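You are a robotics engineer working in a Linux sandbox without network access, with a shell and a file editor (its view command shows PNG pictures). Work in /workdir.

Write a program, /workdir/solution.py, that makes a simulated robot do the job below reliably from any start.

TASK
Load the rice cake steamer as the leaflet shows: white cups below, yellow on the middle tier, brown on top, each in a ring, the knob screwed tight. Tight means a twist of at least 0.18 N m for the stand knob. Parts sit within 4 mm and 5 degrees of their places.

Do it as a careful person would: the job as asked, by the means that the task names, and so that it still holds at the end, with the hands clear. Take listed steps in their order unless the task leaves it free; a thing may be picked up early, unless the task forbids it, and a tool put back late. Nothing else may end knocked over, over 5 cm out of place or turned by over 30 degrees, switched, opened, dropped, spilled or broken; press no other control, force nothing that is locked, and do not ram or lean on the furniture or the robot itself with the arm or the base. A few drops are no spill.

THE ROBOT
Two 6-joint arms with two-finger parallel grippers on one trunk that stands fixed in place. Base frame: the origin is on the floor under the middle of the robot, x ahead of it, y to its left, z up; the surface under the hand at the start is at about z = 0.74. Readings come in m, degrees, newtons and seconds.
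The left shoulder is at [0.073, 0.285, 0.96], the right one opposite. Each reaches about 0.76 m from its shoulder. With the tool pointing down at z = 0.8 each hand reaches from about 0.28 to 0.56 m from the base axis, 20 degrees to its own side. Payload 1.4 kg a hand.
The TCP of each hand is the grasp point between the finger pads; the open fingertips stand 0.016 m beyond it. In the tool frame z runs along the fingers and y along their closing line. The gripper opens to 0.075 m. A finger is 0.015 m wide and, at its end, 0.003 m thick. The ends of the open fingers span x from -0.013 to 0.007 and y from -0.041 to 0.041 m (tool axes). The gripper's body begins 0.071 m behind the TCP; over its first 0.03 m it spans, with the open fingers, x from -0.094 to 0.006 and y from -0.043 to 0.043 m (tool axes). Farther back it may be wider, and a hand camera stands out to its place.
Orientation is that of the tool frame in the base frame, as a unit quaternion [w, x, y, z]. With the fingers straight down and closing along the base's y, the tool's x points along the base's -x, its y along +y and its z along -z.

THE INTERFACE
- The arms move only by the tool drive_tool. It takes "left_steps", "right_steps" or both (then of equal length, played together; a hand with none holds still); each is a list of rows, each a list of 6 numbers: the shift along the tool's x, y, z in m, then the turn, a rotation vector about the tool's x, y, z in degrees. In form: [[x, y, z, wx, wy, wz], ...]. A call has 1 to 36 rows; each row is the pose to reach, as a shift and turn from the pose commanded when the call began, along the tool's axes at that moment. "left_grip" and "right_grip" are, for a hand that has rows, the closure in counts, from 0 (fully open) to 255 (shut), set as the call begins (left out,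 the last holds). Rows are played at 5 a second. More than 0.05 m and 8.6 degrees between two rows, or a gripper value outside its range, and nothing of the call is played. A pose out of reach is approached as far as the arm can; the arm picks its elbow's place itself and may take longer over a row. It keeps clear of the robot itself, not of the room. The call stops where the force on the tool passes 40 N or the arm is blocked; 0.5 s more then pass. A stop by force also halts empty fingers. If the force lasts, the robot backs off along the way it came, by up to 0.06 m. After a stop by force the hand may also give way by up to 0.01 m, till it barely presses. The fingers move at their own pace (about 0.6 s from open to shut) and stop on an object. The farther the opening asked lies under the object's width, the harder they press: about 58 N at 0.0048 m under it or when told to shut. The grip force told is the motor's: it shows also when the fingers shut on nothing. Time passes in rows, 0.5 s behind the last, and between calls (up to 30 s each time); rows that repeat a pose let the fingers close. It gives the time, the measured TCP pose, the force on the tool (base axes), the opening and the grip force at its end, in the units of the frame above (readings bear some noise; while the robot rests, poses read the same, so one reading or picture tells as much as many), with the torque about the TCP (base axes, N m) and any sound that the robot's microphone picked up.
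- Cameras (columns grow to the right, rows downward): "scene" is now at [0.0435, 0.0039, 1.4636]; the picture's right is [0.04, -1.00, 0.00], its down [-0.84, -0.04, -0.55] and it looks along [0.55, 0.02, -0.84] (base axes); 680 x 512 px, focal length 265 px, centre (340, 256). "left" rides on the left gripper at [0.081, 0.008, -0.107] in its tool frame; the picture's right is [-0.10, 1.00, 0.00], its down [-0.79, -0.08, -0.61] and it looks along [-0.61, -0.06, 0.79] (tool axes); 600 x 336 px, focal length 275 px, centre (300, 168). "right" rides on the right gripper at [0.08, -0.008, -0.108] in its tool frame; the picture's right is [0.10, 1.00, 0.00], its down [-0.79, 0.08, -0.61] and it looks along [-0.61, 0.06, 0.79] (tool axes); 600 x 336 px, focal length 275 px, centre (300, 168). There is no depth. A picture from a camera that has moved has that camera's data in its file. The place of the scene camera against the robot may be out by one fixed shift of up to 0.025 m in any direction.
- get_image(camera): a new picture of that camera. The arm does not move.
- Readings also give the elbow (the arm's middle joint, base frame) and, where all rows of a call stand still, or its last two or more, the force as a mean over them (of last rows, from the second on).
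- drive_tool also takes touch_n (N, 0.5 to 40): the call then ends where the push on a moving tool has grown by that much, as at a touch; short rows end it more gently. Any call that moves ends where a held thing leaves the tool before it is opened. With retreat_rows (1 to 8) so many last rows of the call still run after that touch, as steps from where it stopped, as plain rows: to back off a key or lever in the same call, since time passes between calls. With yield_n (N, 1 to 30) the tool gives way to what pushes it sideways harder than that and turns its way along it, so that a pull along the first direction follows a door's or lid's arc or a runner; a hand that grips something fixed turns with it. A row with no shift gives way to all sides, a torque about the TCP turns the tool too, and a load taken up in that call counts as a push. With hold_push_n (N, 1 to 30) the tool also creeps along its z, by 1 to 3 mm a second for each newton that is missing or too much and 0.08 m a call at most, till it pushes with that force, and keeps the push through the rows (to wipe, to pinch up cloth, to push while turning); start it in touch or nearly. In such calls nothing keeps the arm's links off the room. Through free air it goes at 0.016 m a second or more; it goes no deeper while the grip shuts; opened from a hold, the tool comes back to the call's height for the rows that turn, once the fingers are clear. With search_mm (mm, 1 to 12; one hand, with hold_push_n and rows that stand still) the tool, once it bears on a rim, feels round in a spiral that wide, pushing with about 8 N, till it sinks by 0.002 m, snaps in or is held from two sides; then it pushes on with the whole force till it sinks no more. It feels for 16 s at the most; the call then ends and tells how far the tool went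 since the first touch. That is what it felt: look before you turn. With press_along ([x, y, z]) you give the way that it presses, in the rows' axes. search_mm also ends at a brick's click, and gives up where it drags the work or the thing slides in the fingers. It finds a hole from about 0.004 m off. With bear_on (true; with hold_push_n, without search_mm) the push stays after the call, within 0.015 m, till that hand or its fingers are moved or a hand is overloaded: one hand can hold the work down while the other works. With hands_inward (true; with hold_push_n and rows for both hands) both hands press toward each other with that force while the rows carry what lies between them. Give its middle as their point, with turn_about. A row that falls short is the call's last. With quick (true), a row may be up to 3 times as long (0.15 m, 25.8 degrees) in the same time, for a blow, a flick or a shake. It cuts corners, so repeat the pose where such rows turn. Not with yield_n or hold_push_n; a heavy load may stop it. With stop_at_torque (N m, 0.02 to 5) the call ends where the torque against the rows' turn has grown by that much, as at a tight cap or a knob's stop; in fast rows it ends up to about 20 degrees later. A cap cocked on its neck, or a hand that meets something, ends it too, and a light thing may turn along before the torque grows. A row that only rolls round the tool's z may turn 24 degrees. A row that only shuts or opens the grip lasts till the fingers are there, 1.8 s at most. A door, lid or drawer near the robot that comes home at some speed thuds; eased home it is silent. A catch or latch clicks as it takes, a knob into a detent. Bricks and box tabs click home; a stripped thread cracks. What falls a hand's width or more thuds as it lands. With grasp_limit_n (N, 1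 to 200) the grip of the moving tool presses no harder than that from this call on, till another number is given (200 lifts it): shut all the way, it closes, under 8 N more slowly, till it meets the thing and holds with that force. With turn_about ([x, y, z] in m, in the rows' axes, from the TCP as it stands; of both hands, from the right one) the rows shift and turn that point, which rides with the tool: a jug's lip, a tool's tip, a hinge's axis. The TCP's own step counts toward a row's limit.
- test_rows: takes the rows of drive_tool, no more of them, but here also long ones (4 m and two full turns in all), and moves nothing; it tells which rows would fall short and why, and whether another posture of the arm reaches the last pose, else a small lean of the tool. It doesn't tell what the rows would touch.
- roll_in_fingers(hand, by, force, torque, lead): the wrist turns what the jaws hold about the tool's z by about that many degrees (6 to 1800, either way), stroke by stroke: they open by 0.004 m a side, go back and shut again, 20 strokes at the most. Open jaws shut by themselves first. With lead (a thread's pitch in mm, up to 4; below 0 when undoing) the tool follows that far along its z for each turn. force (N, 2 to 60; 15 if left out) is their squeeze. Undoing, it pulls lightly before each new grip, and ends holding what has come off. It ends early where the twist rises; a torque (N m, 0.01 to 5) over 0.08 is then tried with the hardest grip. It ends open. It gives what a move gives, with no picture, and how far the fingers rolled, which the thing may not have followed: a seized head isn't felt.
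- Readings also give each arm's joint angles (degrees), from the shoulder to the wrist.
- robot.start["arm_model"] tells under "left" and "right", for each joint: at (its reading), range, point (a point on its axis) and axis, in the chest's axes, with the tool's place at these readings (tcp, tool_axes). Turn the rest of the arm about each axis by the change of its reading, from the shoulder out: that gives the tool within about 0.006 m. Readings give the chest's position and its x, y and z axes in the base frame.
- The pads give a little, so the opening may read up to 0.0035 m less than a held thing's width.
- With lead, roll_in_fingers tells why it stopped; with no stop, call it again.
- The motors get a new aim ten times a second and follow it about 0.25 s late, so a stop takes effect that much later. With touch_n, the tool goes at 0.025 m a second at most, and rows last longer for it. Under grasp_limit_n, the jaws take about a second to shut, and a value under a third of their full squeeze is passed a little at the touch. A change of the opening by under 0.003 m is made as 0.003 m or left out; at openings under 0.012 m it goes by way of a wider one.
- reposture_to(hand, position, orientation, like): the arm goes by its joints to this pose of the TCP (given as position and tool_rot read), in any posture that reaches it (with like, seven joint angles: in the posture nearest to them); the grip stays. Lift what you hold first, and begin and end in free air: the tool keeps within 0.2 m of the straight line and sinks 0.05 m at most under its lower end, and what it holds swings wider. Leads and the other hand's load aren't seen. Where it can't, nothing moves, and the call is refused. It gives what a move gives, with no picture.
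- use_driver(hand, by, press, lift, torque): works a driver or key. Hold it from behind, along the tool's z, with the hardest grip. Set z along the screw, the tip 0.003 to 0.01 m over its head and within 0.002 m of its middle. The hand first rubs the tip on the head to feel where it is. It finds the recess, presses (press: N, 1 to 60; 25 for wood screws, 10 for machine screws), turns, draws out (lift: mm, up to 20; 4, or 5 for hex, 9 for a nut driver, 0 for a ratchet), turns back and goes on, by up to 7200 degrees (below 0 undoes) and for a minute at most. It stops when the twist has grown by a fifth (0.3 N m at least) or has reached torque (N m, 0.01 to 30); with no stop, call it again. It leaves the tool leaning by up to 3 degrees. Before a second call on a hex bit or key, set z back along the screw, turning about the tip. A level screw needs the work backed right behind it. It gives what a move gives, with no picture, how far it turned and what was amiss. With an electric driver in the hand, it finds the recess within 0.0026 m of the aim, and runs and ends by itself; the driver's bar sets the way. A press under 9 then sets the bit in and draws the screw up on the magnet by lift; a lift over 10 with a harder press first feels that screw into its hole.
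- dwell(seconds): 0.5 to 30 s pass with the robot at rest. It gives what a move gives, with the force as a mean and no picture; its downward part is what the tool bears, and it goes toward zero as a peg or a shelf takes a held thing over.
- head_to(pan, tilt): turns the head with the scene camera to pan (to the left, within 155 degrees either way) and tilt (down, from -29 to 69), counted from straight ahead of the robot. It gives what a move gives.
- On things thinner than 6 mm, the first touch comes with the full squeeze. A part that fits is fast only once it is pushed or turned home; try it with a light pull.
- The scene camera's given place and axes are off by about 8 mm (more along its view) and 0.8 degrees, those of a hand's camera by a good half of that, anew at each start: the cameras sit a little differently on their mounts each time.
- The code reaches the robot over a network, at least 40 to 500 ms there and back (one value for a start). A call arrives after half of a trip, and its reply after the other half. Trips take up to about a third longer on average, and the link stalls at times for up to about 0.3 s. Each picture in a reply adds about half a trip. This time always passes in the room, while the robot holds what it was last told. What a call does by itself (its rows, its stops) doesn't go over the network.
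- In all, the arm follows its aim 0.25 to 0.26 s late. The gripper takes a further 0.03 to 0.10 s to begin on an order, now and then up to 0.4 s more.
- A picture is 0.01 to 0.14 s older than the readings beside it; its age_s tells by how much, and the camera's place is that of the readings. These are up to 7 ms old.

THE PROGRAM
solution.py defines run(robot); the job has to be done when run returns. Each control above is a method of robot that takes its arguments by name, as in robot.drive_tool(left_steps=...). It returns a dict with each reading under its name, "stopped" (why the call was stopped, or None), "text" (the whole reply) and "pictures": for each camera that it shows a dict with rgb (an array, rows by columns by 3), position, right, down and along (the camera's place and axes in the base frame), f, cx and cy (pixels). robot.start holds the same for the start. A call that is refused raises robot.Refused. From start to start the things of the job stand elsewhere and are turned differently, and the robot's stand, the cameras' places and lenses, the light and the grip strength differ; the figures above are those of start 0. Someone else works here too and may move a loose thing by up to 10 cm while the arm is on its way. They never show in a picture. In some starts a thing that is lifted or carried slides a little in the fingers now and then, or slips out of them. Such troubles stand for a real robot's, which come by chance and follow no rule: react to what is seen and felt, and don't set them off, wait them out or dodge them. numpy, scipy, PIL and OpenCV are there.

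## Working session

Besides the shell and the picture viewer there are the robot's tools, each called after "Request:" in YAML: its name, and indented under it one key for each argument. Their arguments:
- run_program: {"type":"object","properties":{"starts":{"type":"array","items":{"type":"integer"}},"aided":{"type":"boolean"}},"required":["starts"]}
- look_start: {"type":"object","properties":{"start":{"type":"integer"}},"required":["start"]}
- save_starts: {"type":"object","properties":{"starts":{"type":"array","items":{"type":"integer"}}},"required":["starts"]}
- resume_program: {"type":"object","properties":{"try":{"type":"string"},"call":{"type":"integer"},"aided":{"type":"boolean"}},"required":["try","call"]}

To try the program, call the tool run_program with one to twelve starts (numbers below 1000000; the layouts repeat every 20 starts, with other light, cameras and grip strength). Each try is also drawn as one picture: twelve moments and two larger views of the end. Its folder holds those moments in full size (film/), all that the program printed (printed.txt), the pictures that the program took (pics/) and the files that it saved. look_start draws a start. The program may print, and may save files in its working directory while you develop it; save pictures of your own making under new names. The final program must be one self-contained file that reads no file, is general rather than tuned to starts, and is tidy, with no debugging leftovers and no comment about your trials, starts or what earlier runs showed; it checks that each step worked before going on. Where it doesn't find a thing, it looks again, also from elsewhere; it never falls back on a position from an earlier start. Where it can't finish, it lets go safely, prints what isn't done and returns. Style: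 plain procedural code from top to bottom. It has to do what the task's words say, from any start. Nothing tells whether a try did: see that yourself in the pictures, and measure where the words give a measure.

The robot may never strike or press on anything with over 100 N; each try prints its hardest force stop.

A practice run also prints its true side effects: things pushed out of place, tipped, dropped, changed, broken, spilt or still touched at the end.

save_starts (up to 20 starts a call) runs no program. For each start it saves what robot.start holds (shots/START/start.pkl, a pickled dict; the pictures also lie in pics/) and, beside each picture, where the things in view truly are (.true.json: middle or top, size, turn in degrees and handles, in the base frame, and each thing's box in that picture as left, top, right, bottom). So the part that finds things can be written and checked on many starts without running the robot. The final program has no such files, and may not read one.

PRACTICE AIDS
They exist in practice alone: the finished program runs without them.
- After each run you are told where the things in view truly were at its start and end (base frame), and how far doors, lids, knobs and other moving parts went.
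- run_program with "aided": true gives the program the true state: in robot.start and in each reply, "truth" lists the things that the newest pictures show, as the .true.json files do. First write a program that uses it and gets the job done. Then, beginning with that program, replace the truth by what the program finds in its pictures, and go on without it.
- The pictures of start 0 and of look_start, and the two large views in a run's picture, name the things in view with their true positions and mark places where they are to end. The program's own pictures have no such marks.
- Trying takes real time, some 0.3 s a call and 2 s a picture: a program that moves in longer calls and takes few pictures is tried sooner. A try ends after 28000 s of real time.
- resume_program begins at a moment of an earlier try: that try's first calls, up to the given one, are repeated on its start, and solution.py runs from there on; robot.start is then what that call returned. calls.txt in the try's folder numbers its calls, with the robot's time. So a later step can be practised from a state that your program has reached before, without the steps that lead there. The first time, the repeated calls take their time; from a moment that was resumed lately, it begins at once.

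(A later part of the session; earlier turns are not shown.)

```bash
cd /workdir; cat parts/00_head.py parts/10_kin.py parts/20_cam.py
```

```text
"""Load the rice cake steamer: white cups, tier, yellow cups, tier, brown cups, knob.

Lengths are in metres and angles in degrees. A pose is [x, y, z, heading, tilt, side]:
at zero angles the fingers point down and the hand's camera is on the robot's side.
"""
import cv2
import numpy as np
from scipy import ndimage
from scipy.optimize import least_squares, minimize
from scipy.spatial.transform import Rotation

# The robot.
HANDS = ("left", "right")
SHOULDER = {"left": np.array([0.06, 0.3, 0.96]), "right": np.array([0.06, -0.3, 0.96])}
UPPER_ARM, FOREARM, WRIST_LINK = 0.264, np.array([0.245, 0.0, 0.06]), 0.074
WRIST_TO_TCP = np.array([0.044, 0.0, 0.1664])
JOINT_LOW = np.array([-140.0, -85.0, 29.0, -86.0, -85.0, -116.0])
JOINT_HIGH = np.array([140.0, 115.0, 170.0, 86.0, 85.0, 116.0])
JOINT_FRICTION = np.array([0.42, 1.0, 0.85, 0.55, 0.75, 0.7])
JOINT_SOFTNESS = np.array([0.72, 0.85, 0.85, 4.6, 4.6, 4.6])
JOINT_GIVE = np.array([0.5, 0.06, 0.02, 0.06, 0.14, 0.1])
STRAIGHT_ELBOW, FULL_OPENING = 13.8, 0.075
PARK = {"left": np.array([0.09, 0.51, 0.99, 80.0, 0.0, 0.0]),
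        "right": np.array([0.25, -0.37, 0.99, -10.0, 0.0, 0.0])}
POLAR_SCALE = np.array([1, 0.007, 1, 0.002, 0.002, 0.002])
DOWN = np.diag([-1.0, 1.0, -1.0])
UP = np.array([0.0, 0.0, 1.0])

# The parts. A plate's heights count from its upper face.
TABLE_Z, MAT_Z = 0.74, 0.75
PLATE_R, PLATE_THICK, STAND_PLATE_H, TIER_PITCH = 0.0825, 0.003, 0.021, 0.042
SLEEVE_R, SLEEVE_H, POST_R, POST_TOP = 0.011, 0.039, 0.004, 0.909
RING_AT, RING_H = 0.052, 0.005
CUP_R, CUP_H, FOOT_R = 0.024, 0.028, 0.0188
KNOB_R, KNOB_H, KNOB_LEAD_IN, THREAD_PITCH = 0.015, 0.025, 0.0075, 0.00125
HOLES = np.array([[r * np.cos(np.radians(a + 90 * k)), r * np.sin(np.radians(a + 90 * k)), 0.0]
                  for k in range(4)
                  for r, a in ((0.030, 0), (0.044, 0), (0.058, 0), (0.070, 8), (0.070, -8))])
# Outlines: the rim's radius and half width, the side's two ends (radius, depth) and the side's weight.
OUTLINES = {"cup": (0.0232, 0.0008, (0.0221, 0.007), (0.0193, 0.025), 0.6),
            "knob": (0.0125, 0.0, (0.0147, 0.004), (0.0147, 0.016), 1.15)}
COLOURS = ("white", "yellow", "brown")
TINTS = np.array([[0.05, 0.08], [0.22, 1.1], [0.52, 0.55]])
HEIGHTS, WIDTHS = {"cup": CUP_H, "knob": KNOB_H, "tier": PLATE_THICK}, {"cup": 0.046, "knob": 0.028, "tier": 0.02}
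WEIGHTS = {"cup": 0.4, "knob": 0.2, "tier": 3.0}
SURE, FAIR, FAINT = 0.46, 0.38, 0.27

# Gripping.
GRIP_POINT, HOVER = np.array([-0.004, 0.0, 0.0]), 0.045
TILTS, HEADINGS = np.arange(-30, 41, 5.0), np.arange(-135, 136, 7.5)
OPENINGS = {"cup": 0.068, "knob": 0.052, "tier": 0.046}
GRIP_HEIGHTS = {"cup": 0.0, "knob": -0.007, "tier": 0.031}
GRIP_FORCES = {"cup": 20, "knob": 40, "tier": 200}

# The knob's last twist (N m, as read with the joints' friction in it) and the push that keeps the stand from spinning (N).
TWIST_AIM, TWIST_ENOUGH, TWIST_PRESS = 0.44, 0.33, 20

# The grid on which the table is mapped.
GRID = 0.002
GRID_X, GRID_Y = np.arange(0.12, 0.9, GRID), np.arange(-0.6, 0.86, GRID)


# ---------------------------------------------------------------- geometry

def turn(axis, angle):
    """Rotations about the x, y or z axis (0, 1, 2)."""
    c, s = np.cos(np.radians(angle)), np.sin(np.radians(angle))
    R = np.zeros(np.shape(angle) + (3, 3))
    i, j = (axis + 1) % 3, (axis + 2) % 3
    R[..., axis, axis] = 1
    R[..., i, i] = R[..., j, j] = c
    R[..., j, i], R[..., i, j] = s, -s
    return R


def from_rotvec(w):
    return cv2.Rodrigues(np.radians(np.asarray(w, float)))[0]


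def to_rotvec(R):
    return Rotation.from_matrix(R).as_rotvec(degrees=True)


def wrap(angle, period=360.0):
    return (angle + period / 2) % period - period / 2


def bearing(v):
    return np.degrees(np.arctan2(v[..., 1], v[..., 0]))


def lean(R):
    """The angle between a thing's own axis and the vertical."""
    return float(np.degrees(np.arccos(np.clip(R[2, 2], -1, 1))))


def flat_distance(a, b):
    return float(np.hypot(a[0] - b[0], a[1] - b[1]))


def axes_of(pose):
    return turn(2, pose[..., 3]) @ turn(1, -pose[..., 4]) @ turn(0, pose[..., 5]) @ DOWN


def pose_of(p, R):
    M = R @ DOWN
    angles = np.stack([np.arctan2(M[..., 1, 0], M[..., 0, 0]), np.arcsin(np.clip(M[..., 2, 0], -1, 1)),
                       np.arctan2(M[..., 2, 1], M[..., 2, 2])], -1)
    return np.concatenate([np.broadcast_to(p, angles.shape), np.degrees(angles)], -1)


def raised(pose, height):
    return pose + np.array([0, 0, height, 0, 0, 0])


def forward(hand, q):
    """The TCP's place and axes at the joint angles q."""
    swing, upper = turn(2, q[..., 0]), turn(1, q[..., 1])
    fore, link = turn(1, q[..., 1] + q[..., 2] - 90), turn(1, q[..., 1] + q[..., 2] + q[..., 3] - 180)
    wrist = np.array([0.02, 0, 0]) + upper @ (UP * UPPER_ARM) + fore @ FOREARM - link @ (UP * WRIST_LINK)
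    R = swing @ link @ turn(0, q[..., 4]) @ turn(2, q[..., 5]) @ DOWN
    return SHOULDER[hand] + (swing @ wrist[..., None])[..., 0] + R @ WRIST_TO_TCP, R


def inverse(hand, p, R):
    """The joint angles for a place and axes; out of reach, the elbow comes out straight."""
    wrist = p - R @ WRIST_TO_TCP - SHOULDER[hand]
    swing = bearing(wrist)
    M = turn(2, -swing) @ R @ DOWN
    pitch = np.arctan2(M[..., 0, 2], M[..., 2, 2])
    r = np.hypot(wrist[..., 0], wrist[..., 1]) - 0.02 + WRIST_LINK * np.sin(pitch)
    z = wrist[..., 2] + WRIST_LINK * np.cos(pitch)
    fore = np.linalg.norm(FOREARM)
    bend = np.arccos(np.clip((r * r + z * z - UPPER_ARM ** 2 - fore ** 2) / (2 * UPPER_ARM * fore), -1, 1))
    shoulder = np.arctan2(r, z) - np.arctan2(fore * np.sin(bend), UPPER_ARM + fore * np.cos(bend))
    elbow = bend + np.arctan2(FOREARM[2], FOREARM[0])
    return np.degrees(np.stack([np.radians(swing), shoulder, elbow, pitch + np.pi - shoulder - elbow,
                                -np.arcsin(np.clip(M[..., 1, 2], -1, 1)),
                                np.arctan2(M[..., 1, 0], M[..., 1, 1])], -1))


def joint_error(errors, q):
    """How far the links stand from what the motors read: fixed offsets and sag under gravity."""
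    sag = np.zeros(np.shape(q))
    sag[..., 1] = errors[6] * (np.sin(np.radians(q[..., 1])) - 0.3)
    sag[..., 3] = errors[7] * np.sin(np.radians(q[..., 1] + q[..., 2] + q[..., 3]))
    return errors[:6] + sag


def real_forward(hand, errors, q):
    """As forward, with the joints' errors and the tilt and shift of the arm's foot."""
    p, R = forward(hand, q + joint_error(errors, q))
    foot = from_rotvec([*errors[8:10], 0])
    return SHOULDER[hand] + errors[10:13] + (p - SHOULDER[hand]) @ foot.T, foot @ R


def true_place(arm, q=None):
    return real_forward(arm["hand"], arm["errors"], arm["q"] if q is None else q)


def true_pose(arm):
    return pose_of(*true_place(arm))


def joints_for(arm, pose):
    """The joint angles that bring the real hand to a pose."""
    hand, errors = arm["hand"], arm["errors"]
    foot = from_rotvec([*errors[8:10], 0])
    q = inverse(hand, SHOULDER[hand] + (pose[..., :3] - SHOULDER[hand] - errors[10:13]) @ foot, foot.T @ axes_of(pose))
    return q - joint_error(errors, q - joint_error(errors, q))


def joint_room(arm, poses):
    """For each pose, the least distance of any joint from its limits, at the motors or at the links."""
    motors, links = [np.minimum(q - JOINT_LOW, JOINT_HIGH - q).min(-1)
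                     for q in (joints_for(arm, poses), inverse(arm["hand"], poses[..., :3], axes_of(poses)))]
    return np.minimum(motors, links + 2)


# ---------------------------------------------------------------- pictures

def make_view(picture):
    u, _, vt = np.linalg.svd(np.array([picture["right"], picture["down"], picture["along"]], float).T)
    return {"rgb": picture["rgb"].astype(np.float32), "p": np.array(picture["position"], float), "R": u @ vt,
            "f": picture["f"], "c": np.array([picture["cx"] - 0.5, picture["cy"] - 0.5])}


def project(view, points):
    q = (np.asarray(points) - view["p"]) @ view["R"]
    return view["f"] * q[..., :2] / np.maximum(q[..., 2:], 1e-3) + view["c"]


def onto_plane(view, pixels, point, normal=UP):
    d = (np.asarray(pixels, float) - view["c"]) / view["f"]
    d = np.concatenate([d, np.ones(d.shape[:-1] + (1,))], -1) @ view["R"].T
    return view["p"] + d * (np.dot(point - view["p"], normal) / (d @ normal))[..., None]


def sample(image, pixels):
    """The image at sub-pixel places (rows, columns, 2); zero outside it."""
    pixels = pixels.astype(np.float32)
    return cv2.remap(image, pixels[..., 0], pixels[..., 1], cv2.INTER_LINEAR, borderValue=0)


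def warmth(rgb):
    """Red against blue: below zero on the mat, near zero on steel, above it on wood and batter."""
    return np.log((rgb[..., 0] + 6) / (rgb[..., 2] + 6))


def disc(radius):
    return cv2.getStructuringElement(cv2.MORPH_ELLIPSE, (2 * radius + 1, 2 * radius + 1))


def dark_spots(view, p, R, half):
    """Spots the size of a steam hole on the plane (p, R): their places on it and their pixels."""
    step = 0.0006
    g = np.arange(-half, half, step)
    X, Y = np.meshgrid(g, g)
    grey = sample(view["rgb"].mean(2) + 4, project(view, p + X[..., None] * R[:, 0] + Y[..., None] * R[:, 1]))
    inside = cv2.erode((grey > 0).astype(np.uint8), disc(7), borderValue=0) > 0
    soft = cv2.GaussianBlur(grey, (0, 0), 1.2)
    dip = cv2.GaussianBlur(1 - soft / np.maximum(cv2.morphologyEx(soft, cv2.MORPH_CLOSE, disc(8)), 1), (0, 0), 2)
    peaks = (dip == cv2.dilate(dip, disc(5))) & (dip > 0.08) & inside
    yy, xx = np.mgrid[-9:10, -9:10]
    rr = np.hypot(xx, yy)
    around = (rr > 7) & (rr < 9.5)
    slope = np.linalg.pinv(np.c_[np.ones(around.sum()), xx[around], yy[around]])
    spots = []
    for y, x in np.argwhere(peaks[9:-9, 9:-9]) + 9:
        patch = soft[y - 9:y + 10, x - 9:x + 10]
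        k = slope @ patch[around]
        dark = 1 - patch / np.maximum(k[0] + k[1] * xx + k[2] * yy, 1)
        depth = dark[rr < 2.5].mean()
        if depth > 0.1 and np.percentile(dark[around], 92) < 0.5 * depth:
            weight = np.clip(dark - 0.4 * depth, 0, 0.5 * depth) * (rr < 7.5)
            spots.append(np.array([g[x], g[y]]) + step * np.array([(weight * xx).sum(), (weight * yy).sum()]) / weight.sum())
    spots = np.array(spots).reshape(-1, 2)
    return spots, project(view, p + spots @ R[:, :2].T)


def pixel_slopes(view, p, R, points):
    """The pixels of a thing's points, and how they change with its shift and turn (radians)."""
    arms = points @ R.T
    q = (arms + p - view["p"]) @ view["R"]
    D = np.zeros((len(points), 2, 3))
    D[:, 0, 0] = D[:, 1, 1] = 1
    D[:, :, 2] = -q[:, :2] / q[:, 2:]
    D = (D * (view["f"] / q[:, 2])[:, None, None]) @ view["R"].T
    return view["f"] * q[:, :2] / q[:, 2:] + view["c"], np.concatenate([D, np.cross(arms[:, None, :], D)], 2)


def belief_rows(p, R, belief):
    """Least-squares rows that hold a thing near the place and axis that it is believed to have."""
    axis, spread, tilt = R[:, 2], np.broadcast_to(belief["spread"], 3), np.radians(belief["tilt"])
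    rows = np.zeros((6, 6))
    rows[:3, :3] = np.diag(1 / spread)
    rows[3:, 3:] = (np.eye(3) - np.outer(axis, axis)) / tilt + np.outer(axis, axis)
    return rows, np.r_[(belief["p"] - p) / spread, np.cross(axis, belief["R"][:, 2]) / tilt]


def fit_holes(view, spots, pairs, p, R, belief):
    """The plate's pose, and its covariance, from pairs {hole: spot}."""
    noise = 0.2
    for step in range(6):
        pixels, slopes = pixel_slopes(view, p, R, HOLES[list(pairs)])
        miss = (spots[list(pairs.values())] - pixels) / noise
        weight = 1 / np.sqrt(1 + (miss ** 2).sum(1) / 4 * (step > 2))
        rows, rest = belief_rows(p, R, belief)
        A = np.vstack([(slopes * weight[:, None, None]).reshape(-1, 6) / noise, rows])
        cov = np.linalg.inv(A.T @ A)
        change = cov @ A.T @ np.r_[(miss * weight[:, None]).ravel(), rest]
        p, R = p + change[:3], from_rotvec(np.degrees(change[3:])) @ R
    return p, R, cov


def grow_match(view, spots, pairs, p, R, belief):
    """Add holes to a match, those first whose pixels are best foretold."""
    for _ in range(8):
        p, R, cov = fit_holes(view, spots, pairs, p, R, belief)
        pixels, slopes = pixel_slopes(view, p, R, HOLES)
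        doubt = slopes @ cov @ slopes.transpose(0, 2, 1) + 0.09 * np.eye(2)
        miss = spots[None] - pixels[:, None]
        far = np.einsum("hsi,hij,hsj->hs", miss, np.linalg.inv(doubt), miss)
        fitting = [h for h in np.argsort(np.linalg.det(doubt)) if far[h].min() < 12]
        fresh = [h for h in fitting if h not in pairs][:max(2, len(pairs) // 2)]
        grown = {h: int(far[h].argmin()) for h in fitting if h in pairs or h in fresh}
        if grown == pairs:
            break
        pairs = grown
        if len(pairs) < 3:
            break
    return pairs, p, R, cov


def find_plate(view, p, R=np.eye(3), reach=0.05, spread=0.03, tilt=5.0, least=7):
    """The pose of a plate within reach of p, from the pattern of its steam holes, or None."""
    belief = {"p": p, "R": R, "spread": spread, "tilt": tilt}
    places, spots = dark_spots(view, p, R, 0.08 + reach)
    if len(places) < least:
        return None
    at, holes = places @ [1, 1j], HOLES[:, :2] @ [1, 1j]
    guesses = []
    for h, k in ((0, 1), (1, 2), (0, 2), (2, 3), (2, 4), (3, 4), (0, 5)):
        scale = (at[None] - at[:, None]) / (holes[k] - holes[h])
        middle = at[:, None] - scale * holes[h]
        for a, b in np.argwhere((abs(abs(scale) - 1) < 0.06 + tilt / 20) & (abs(middle) < reach)):
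            miss = abs(middle[a, b] + scale[a, b] * holes[:, None] - at[None]).min(1)
            guesses.append((-np.exp(-miss / 0.003).sum(), {h: a, k: b}, middle[a, b], np.angle(scale[a, b], deg=True)))
    best = ({},)
    for _, pairs, middle, yaw in sorted(guesses, key=lambda guess: guess[0])[:12]:
        match = grow_match(view, spots, pairs, p + R[:, :2] @ [middle.real, middle.imag], R @ turn(2, yaw), belief)
        best = max(best, match, key=lambda m: len(m[0]))
        if len(best[0]) >= 10:
            break
    if len(best[0]) < min(least, 5):
        return None
    places, spots = dark_spots(view, best[1], best[2], 0.082)
    gaps = np.linalg.norm(HOLES[:, None, :2] - places[None], axis=2)
    pairs = {h: int(gaps[h].argmin()) for h in range(len(HOLES)) if len(places) and gaps[h].min() < 0.001}
    if len(pairs) < 3:
        return None
    pairs, p, found, cov = grow_match(view, spots, pairs, best[1], best[2], belief)
    if len(pairs) < least:
        return None
    quarter = 90 * np.round(bearing((R.T @ found)[:, 0]) / 90)
    return {"p": p, "R": found @ turn(2, -quarter), "cov": cov, "holes": len(pairs)}


def finger_outline():
    """Points on the open fingers' outline in tool axes, with the picture's side that is outside."""
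    z = np.linspace(-0.024, 0.013, 20)
    back = np.c_[np.interp(z, [-0.024, 0, 0.01, 0.014], [-0.033, -0.018, -0.0098, -0.0062]), np.full(20, 0.0375), z]
    z = np.linspace(-0.044, 0.013, 20)
    front = np.c_[np.full(20, 0.0065), np.interp(z, [-0.045, -0.012, 0.004, 0.016], [0.0587, 0.0447, 0.0417, 0.0396]), z]
    one = np.vstack([back, front, np.tile([0.0055, 0.0388, 0.016], (5, 1))])
    outward = np.repeat([[-1.0, 0.0], [1.0, 0.0], [0.0, -1.0]], [20, 20, 5], axis=0)
    return np.vstack([one, one * [1, -1, 1]]), np.vstack([outward, outward * [-1, 1]])


def find_mount(arm, views):
    """Where the hand's camera really sits on its mount, from the fingers' outline in its pictures."""
    image = cv2.GaussianBlur(np.mean([np.log(v["rgb"].mean(2) + 20) for v in views], 0), (0, 0), 0.6)
    points, outward = finger_outline()
    place, axes = arm["told_mount"]

    def contrast(shifts, twist, gap):
        view = dict(views[0], p=place, R=from_rotvec(twist) @ axes)
        pixels = project(view, points - shifts[:, None])
        step = sample(image, pixels + gap * outward) - sample(image, pixels - gap * outward)
        return np.tanh(step / 0.6).mean(1)

    across, along = np.arange(-0.012, 0.0125, 0.001), np.arange(-0.024, 0.025, 0.002)
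    shifts = np.stack(np.meshgrid(across, across, along), -1).reshape(-1, 3) @ axes.T
    start = shifts[contrast(shifts, np.zeros(3), 2.0).argmax()]
    fit = minimize(lambda x: 0.002 * (x[3:] ** 2).sum() - contrast(x[None, :3] / 1000, x[3:], 0.9)[0],
                   np.r_[start * 1000, 0, 0, 0], method="Nelder-Mead",
                   options={"initial_simplex": np.r_[start * 1000, 0, 0, 0] + np.vstack([np.zeros(6), np.diag([1, 1, 1, .3, .3, .3])])})
    return np.r_[fit.x[:3] / 1000, fit.x[3:]], -fit.fun
```

```bash
cd /workdir; cat parts/25_rims.py parts/30_space.py
```

```text
def edge_fields(view):
    """The picture's sharp colour edges as doubled-angle vectors, weak ones raised: as they are, and softened."""
    if "edges" not in view:
        fine, broad = [[cv2.Scharr(cv2.GaussianBlur(np.sqrt(view["rgb"] / view["rgb"].mean() + 0.05), (0, 0), blur),
                                   cv2.CV_32F, i, 1 - i, scale=1 / 32) for i in (1, 0)] for blur in (0.5, 2.5)]
        size, broad_size = [np.sqrt((gx * gx + gy * gy).sum(2)) + 1e-6 for gx, gy in (fine, broad)]
        sharp = np.maximum(size - 0.8 * broad_size, 0)
        sharp /= np.hypot(cv2.dilate(sharp, disc(1)), 0.025)
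        gx, gy = fine
        field = np.dstack([(gx * gx - gy * gy).sum(2), 2 * (gx * gy).sum(2)]) * (sharp / size ** 2)[..., None]
        view["edges"] = field, 1.5 * cv2.GaussianBlur(field, (0, 0), 1.8)
    return view["edges"]


def edge_marks(view, point, along, half, soft):
    """How well the picture shows lines of some half width at points (camera axes) that run along given ways.

    Gives a mark for each point and the length that its way has in the picture.
    """
    depth = np.maximum(point[2], 0.02)
    u, v = point[:2] / depth
    nx, ny = along[1] - v * along[2], u * along[2] - along[0]
    length = np.hypot(nx, ny) + 1e-9
    nx, ny, half = nx / length, ny / length, np.maximum(view["f"] * half / depth, 0.5)
    u, v = view["f"] * u + view["c"][0], view["f"] * v + view["c"][1]
    edge = sum(sample(edge_fields(view)[int(soft)], np.dstack([u + side * half * nx, v + side * half * ny])) for side in (-1, 1))
    return (edge[..., 0] * (nx * nx - ny * ny) + edge[..., 1] * 2 * nx * ny) / 2, length


def rim_frames(view, centres, axes):
    """Round things in the camera's axes: their centres and axes, the radius across the view and the one that points away."""
    c = ((centres - view["p"]) @ view["R"]).astype(np.float32)
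    n = np.broadcast_to(axes @ view["R"], c.shape).astype(np.float32)
    a = np.cross(c + np.float32([1e-4, 0, 0]), n)
    a /= np.linalg.norm(a, axis=1)[:, None]
    return [x.T[..., None] for x in (c, n, a, np.cross(n, a))]


def outline_marks(view, kind, centres, axes, soft=False, spokes=48):
    """How well the picture shows a cup or the knob with its top at each of these centres: its rim and its sides."""
    if kind == "fallen":
        return whole_marks(view, centres, axes, soft, spokes // 2)
    radius, half, (upper, first), (lower, last), weight = OUTLINES[kind]
    c, n, a, b = rim_frames(view, centres, axes)
    width = np.clip(-(n * c).sum(0) / np.linalg.norm(c, axis=0), 0.1, 1)
    angle = (np.arange(spokes, dtype=np.float32) + 0.5) * 2 * np.pi / spokes
    angle = np.arctan2(np.sqrt(width) * np.sin(angle), np.cos(angle))
    cos, sin = np.cos(angle), np.sin(angle)
    rim = edge_marks(view, c + radius * (cos * a + sin * b), cos * b - sin * a, half, soft)[0].mean(1)
    side, down = np.repeat(np.float32([-1, 1]), 5), np.tile(np.linspace(0, 1, 5, dtype=np.float32), 2)
    slant = side * a * (lower - upper) - n * (last - first)
    wall = edge_marks(view, c + side * a * upper - n * first + down * slant, slant, 0, soft)[0].mean(1)
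    return rim + np.clip(weight - width[:, 0], 0, 0.35) * (wall - rim)


def whole_marks(view, centres, axes, soft, spokes):
    """How well the picture shows all that is in sight of a cup's rim, foot and sides, however the cup lies."""
    c, n, a, b = rim_frames(view, centres, axes)
    facing, share = (n * c).sum(0), (np.arange(spokes, dtype=np.float32) + 0.5) / spokes
    limb = np.arccos(np.clip((facing * (CUP_R - FOOT_R) / CUP_H - CUP_R) / ((b * c).sum(0) + 1e-6), -1, 1))
    points, ways = [], []
    for radius, depth, hidden in ((CUP_R - 0.0004, 0, limb * (facing > 0)), (FOOT_R, CUP_H, limb * (facing < CUP_H))):
        angle = hidden + 2 * (np.pi - hidden) * share
        points.append(c - depth * n + radius * (np.cos(angle) * b + np.sin(angle) * a))
        ways.append(radius * 2 * (np.pi - hidden) * (np.cos(angle) * a - np.sin(angle) * b))
    for side in (-1, 1):
        out = np.cos(limb) * b + side * np.sin(limb) * a
        slant = out * (FOOT_R - CUP_R + 0.001) - n * CUP_H
        points.append(c + out * (CUP_R - 0.001) + share[1::3] * slant)
        ways.append(slant * np.float32(4.5) * np.sin(limb) + 0 * points[-1])
    marks, lengths = edge_marks(view, np.concatenate(points, 2), np.concatenate(ways, 2), 0, soft)
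    return (marks * lengths).sum(1) / lengths.sum(1)


def axes_along(axis):
    """The axes of a thing that leans so that its own vertical is this axis."""
    pivot = np.cross(UP, axis)
    return from_rotvec(pivot / (np.linalg.norm(pivot) + 1e-12) * np.degrees(np.arccos(np.clip(axis[2], -1, 1))))


def fit_outline(view, kind, p, R, spread, tilt):
    """The pose of a cup or the knob near a believed one that best fits the picture, with its mark."""
    rng, scale = np.random.default_rng(0), np.r_[np.broadcast_to(spread, 3), [np.radians(tilt)] * 2]

    def poses(x):
        axes = R[:, 2] + (x * scale)[:, 3:] @ R[:, :2].T
        return p + (x * scale)[:, :3], axes / np.linalg.norm(axes, axis=1)[:, None]

    x = rng.normal(size=(3000, 5)) * rng.choice([0.3, 1.0], (3000, 1))
    for step in range(22):
        soft = step < 3 and np.linalg.norm(p - view["p"]) < 0.5
        doubt = 0.012 * np.log1p(6 * x ** 2).sum(1) + 0.05 * np.maximum(abs(x) - 2.5, 0).sum(1)
        x = x[np.argsort(doubt - outline_marks(view, kind, *poses(x), soft))[:80 - 3 * step]]
        a, b, c = x[rng.integers(len(x), size=(3, 350))]
        x = np.vstack([x, a + rng.uniform(0.1, 0.7, (350, 1)) * (b - c) + 0.2 * 0.85 ** step * rng.normal(size=a.shape)])
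    centres, axes = poses(x[:1])
    return {"kind": kind, "p": centres[0], "R": axes_along(axes[0]), "mark": outline_marks(view, kind, centres, axes)[0]}


# ---------------------------------------------------------------- free space

def hand_points(hand, opening):
    """Points on the surface of the fingers, gripper and camera, in tool axes."""
    half, points = opening / 2, []
    for z in np.linspace(0.016, -0.056, 10):
        back = np.interp(z, [-0.06, -0.02, 0, 0.016], [-0.075, -0.033, -0.019, -0.011])
        thick = np.interp(z, [-0.06, -0.045, -0.012, 0.016], [0.024, 0.021, 0.007, 0.003])
        points += [(x, s * (half + thick), z) for s in (-1, 1) for x in np.linspace(back, 0.007, int((0.007 - back) / 0.01) + 2)]
        points += [(x, s * half, z) for s in (-1, 1) for x in (back, 0.007)]
    for z, wide, step in ((-0.062, max(half + 0.024, 0.05), 0.01), (-0.08, 0.05, 0.02), (-0.1, 0.05, 0.02)):
        xs, ys = np.linspace(-0.094, 0.007, int(0.1 / step) + 1), np.linspace(-wide, wide, int(0.1 / step) + 1)
        points += [(x, y, z) for x in xs for y in ys if z > -0.07 or x in xs[[0, -1]] or abs(y) == wide]
    points += [(-0.044 + 0.032 * np.cos(a), 0.032 * np.sin(a), z)
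               for a in np.linspace(0, 2 * np.pi, 10, endpoint=False) for z in (-0.125, -0.15)]
    side = 0.008 if hand == "left" else -0.008
    cube = np.stack(np.meshgrid(*[[-0.017, 0, 0.017]] * 3), -1).reshape(-1, 3) @ turn(1, -37.6).T
    bracket = [(x, side * x / 0.08 + y, -0.115 - 0.2 * (0.08 - x)) for x in np.arange(-0.01, 0.08, 0.012) for y in (-0.007, 0.007)]
    return np.vstack([points, cube + [0.088, side, -0.116], bracket])


def circle(radius, z, count):
    a = np.linspace(0, 2 * np.pi, count, endpoint=False)
    return np.c_[radius * np.cos(a), radius * np.sin(a), np.full(count, z)]


def body_points(arm, opening=None):
    """The hand's points and those of what it holds."""
    points = hand_points(arm["hand"], arm["opening"] if opening is None else opening)
    held = arm["held"]
    if held is None:
        return points
    shape = {"cup": np.vstack([circle(CUP_R, 0, 12), circle(0.019, -CUP_H, 12)]),
             "knob": np.vstack([circle(KNOB_R, 0, 8), circle(0.01, -KNOB_H, 8)]),
             "tier": np.vstack([circle(r, -PLATE_THICK, int(r * 450)) for r in np.linspace(0.006, PLATE_R, 7)])}[held["kind"]]
    return np.vstack([points, held["p"] + shape @ held["R"].T])


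def ring_place(job, ring):
    return job["top"]["p"] + job["top"]["R"] @ turn(2, 45 + 90 * ring) @ [RING_AT, 0, 0]


def obstacles(job, skip=None):
    """What stands on the table, as upright cylinders (x, y, radius, top)."""
    plate = job["top"]["p"]
    found = [(*plate[:2], PLATE_R, plate[2] + RING_H), (*plate[:2], SLEEVE_R, plate[2] + SLEEVE_H),
             (*plate[:2], POST_R, POST_TOP)]
    found += [(*ring_place(job, ring)[:2], CUP_R, plate[2] + CUP_H) for ring in job["filled"]]
    for thing in job["things"]:
        x, y, z = thing["p"]
        if thing["kind"] == "tier":
            found.append((x, y, PLATE_R, z + RING_H + PLATE_R * np.sin(np.radians(lean(thing["R"])))))
        if thing is not skip:
            found.append({"cup": (x, y, CUP_R, z + CUP_R * np.sin(np.radians(lean(thing["R"])))),
                          "knob": (x, y, KNOB_R, z), "tier": (x, y, SLEEVE_R, z + SLEEVE_H)}[thing["kind"]])
    return np.array(found + job["clutter"])


def clearance(job, arm, poses, points, cylinders):
    """For each pose, the least gap between the given points (or the wrist's motor) and the room."""
    R = axes_of(poses)
    q = inverse(arm["hand"], poses[:, :3], R)
    link = turn(2, q[:, 0]) @ turn(1, q[:, 1] + q[:, 2] + q[:, 3] - 180)
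    motor = np.array([(x, y, z) for x in (0.04, 0.06, 0.085) for y, z in ((-0.03, 0), (-0.02, -0.025), (0, -0.033), (0.02, -0.025), (0.03, 0))])
    cloud = np.concatenate([points @ R.transpose(0, 2, 1),
                            motor @ link.transpose(0, 2, 1) - (R @ WRIST_TO_TCP)[:, None]], 1) + poses[:, None, :3]
    x, y, z = cloud.astype(np.float32).transpose(2, 0, 1)
    back = job["back"][np.clip((y - GRID_Y[0]) / GRID, 0, len(GRID_Y) - 1).astype(int)]
    gap = np.minimum.reduce([z - MAT_Z + 0.006, np.maximum(x - 0.17, z - 0.865), y - job["wall"],
                             0.866 * (back - x) + 0.5 * (z - TABLE_Z)]).min(1)
    for cx, cy, radius, top in cylinders:
        near = np.hypot(poses[:, 0] - cx, poses[:, 1] - cy) < radius + 0.22
        near &= z.min(1) < top + 0.04
        if near.any():
            out, over = np.hypot(x[near] - cx, y[near] - cy) - radius, z[near] - top
            apart = np.where((out > 0) & (over > 0), np.hypot(out, over), np.maximum(out, over))
            gap[near] = np.minimum(gap[near], apart.min(1))
    return np.minimum(gap, 0.04)


def to_polar(hand, pose):
    offset = pose[:3] - SHOULDER[hand]
    return np.array([np.hypot(*offset[:2]), bearing(offset), pose[2], wrap(pose[3] - bearing(offset)), pose[4], pose[5]])


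def from_polar(hand, polar):
    r, a = polar[..., 0], np.radians(polar[..., 1])
    return np.stack([SHOULDER[hand][0] + r * np.cos(a), SHOULDER[hand][1] + r * np.sin(a), polar[..., 2],
                     polar[..., 1] + polar[..., 3], polar[..., 4], polar[..., 5]], -1)


def leg_length(a, b):
    """The way between two polar poses, with a turn of 7 degrees counted as 0.04 m."""
    d = b - a
    shift = np.linalg.norm([d[0], np.radians(d[1]) * max(a[0], b[0]), d[2]])
    return max(shift, np.linalg.norm([d[1] + d[3], d[4], d[5]]) * 0.04 / 7)


def grow_route(start, end, low, high, free_share, rng):
    """Grow two random trees, from the start and from the end, till they meet; give the corners between, or None."""
    trees = [([start], [None]), ([end], [None])]
    for step in range(700):
        nodes = trees[step % 2][0]
        target = rng.uniform(low, high)
        if rng.random() < 0.5:
            target = np.clip(nodes[rng.integers(len(nodes))] + rng.normal(size=6) * 0.04 / POLAR_SCALE * (rng.random(6) < 0.5), low, high)
        for joining, (nodes, parents) in enumerate((trees[step % 2], trees[1 - step % 2])):
            near = np.linalg.norm((nodes - target) * POLAR_SCALE, axis=1).argmin()
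            share = free_share(nodes[near], target)
            if share < 0.1:
                break
            target = nodes[near] + (1 if share == 1 else 0.7 * share) * (target - nodes[near])
            nodes.append(target)
            parents.append(near)
            if joining and share == 1:
                halves = [[len(nodes) - 1] for nodes, _ in trees]
                for half, (_, parents) in zip(halves, trees):
                    while half[-1]:
                        half.append(parents[half[-1]])
                return [trees[0][0][i] for i in halves[0][::-1]] + [trees[1][0][i] for i in halves[1][1:]]
    return None


def shorten(route, free_share, rng):
    """Drop corners from a route, and pull the others toward the line between their neighbours."""
    for _ in range(5):
        i = 0
        while i < len(route) - 2:
            reach = next((j for j in range(len(route) - 1, i + 1, -1) if free_share(route[i], route[j]) == 1), i + 1)
            route, i = route[:i + 1] + route[reach:], i + 1
        for i in list(range(1, len(route) - 1)) * 5:
            between = route[i - 1] + rng.uniform(0.2, 0.8) * (route[i + 1] - route[i - 1])
            corner = route[i] + rng.uniform(0.2, 1) * (between - route[i]) * (rng.random(6) < 0.5)
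            if free_share(route[i - 1], corner) == free_share(corner, route[i + 1]) == 1:
                route[i] = corner
    return route


def plan_route(job, arm, goal):
    """The corners (polar poses) of a short route to the goal that keeps clear of everything, or None."""
    hand, points, cylinders = arm["hand"], body_points(arm), obstacles(job)
    start, end = to_polar(hand, true_pose(arm)), to_polar(hand, goal)
    ends = from_polar(hand, np.array([start, end]))
    end_gaps, end_room = clearance(job, arm, ends, points, cylinders), joint_room(arm, ends)

    def free_share(a, b):
        poses = from_polar(hand, np.linspace(a, b, int(np.linalg.norm((b - a) * POLAR_SCALE) / 0.01) + 2)[1:])
        away = np.linalg.norm(poses[:, None, :3] - ends[:, :3], axis=2) + 0.001 * abs(wrap(poses[:, None, 3] - ends[:, 3]))
        needed = np.minimum((np.minimum(end_gaps - 0.002, 0.01) + 10 * margin * np.maximum(away - 0.03, 0)).min(1), margin)
        free = joint_room(arm, poses) > np.minimum((end_room - 0.5 + 20 * away).min(1), 1)
        free &= clearance(job, arm, poses, points, cylinders) >= needed
        return 1 if free.all() else free.argmin() / len(free)

    slant = 15 * (arm["held"] is None)
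    low = np.minimum(np.minimum(start, end) - [0.12, 20, 0.01, 45, slant, 0], [0.3, 180, 2, 180, 90, 90])
    high = np.maximum(np.maximum(start, end) + [0.03, 20, 0.05, 45, slant, 0], [0, -180, 1.0, -180, -90, -90])
    rng = np.random.default_rng(int(arm["reply"]["time_s"] * 10))
    for margin in (0.022, 0.015, 0.009):
        route = [start, end] if free_share(start, end) == 1 else grow_route(start, end, np.maximum(low, [0.2] + [-180] * 5), high, free_share, rng)
        if route is not None:
            return shorten(route, free_share, rng)
    return None
```

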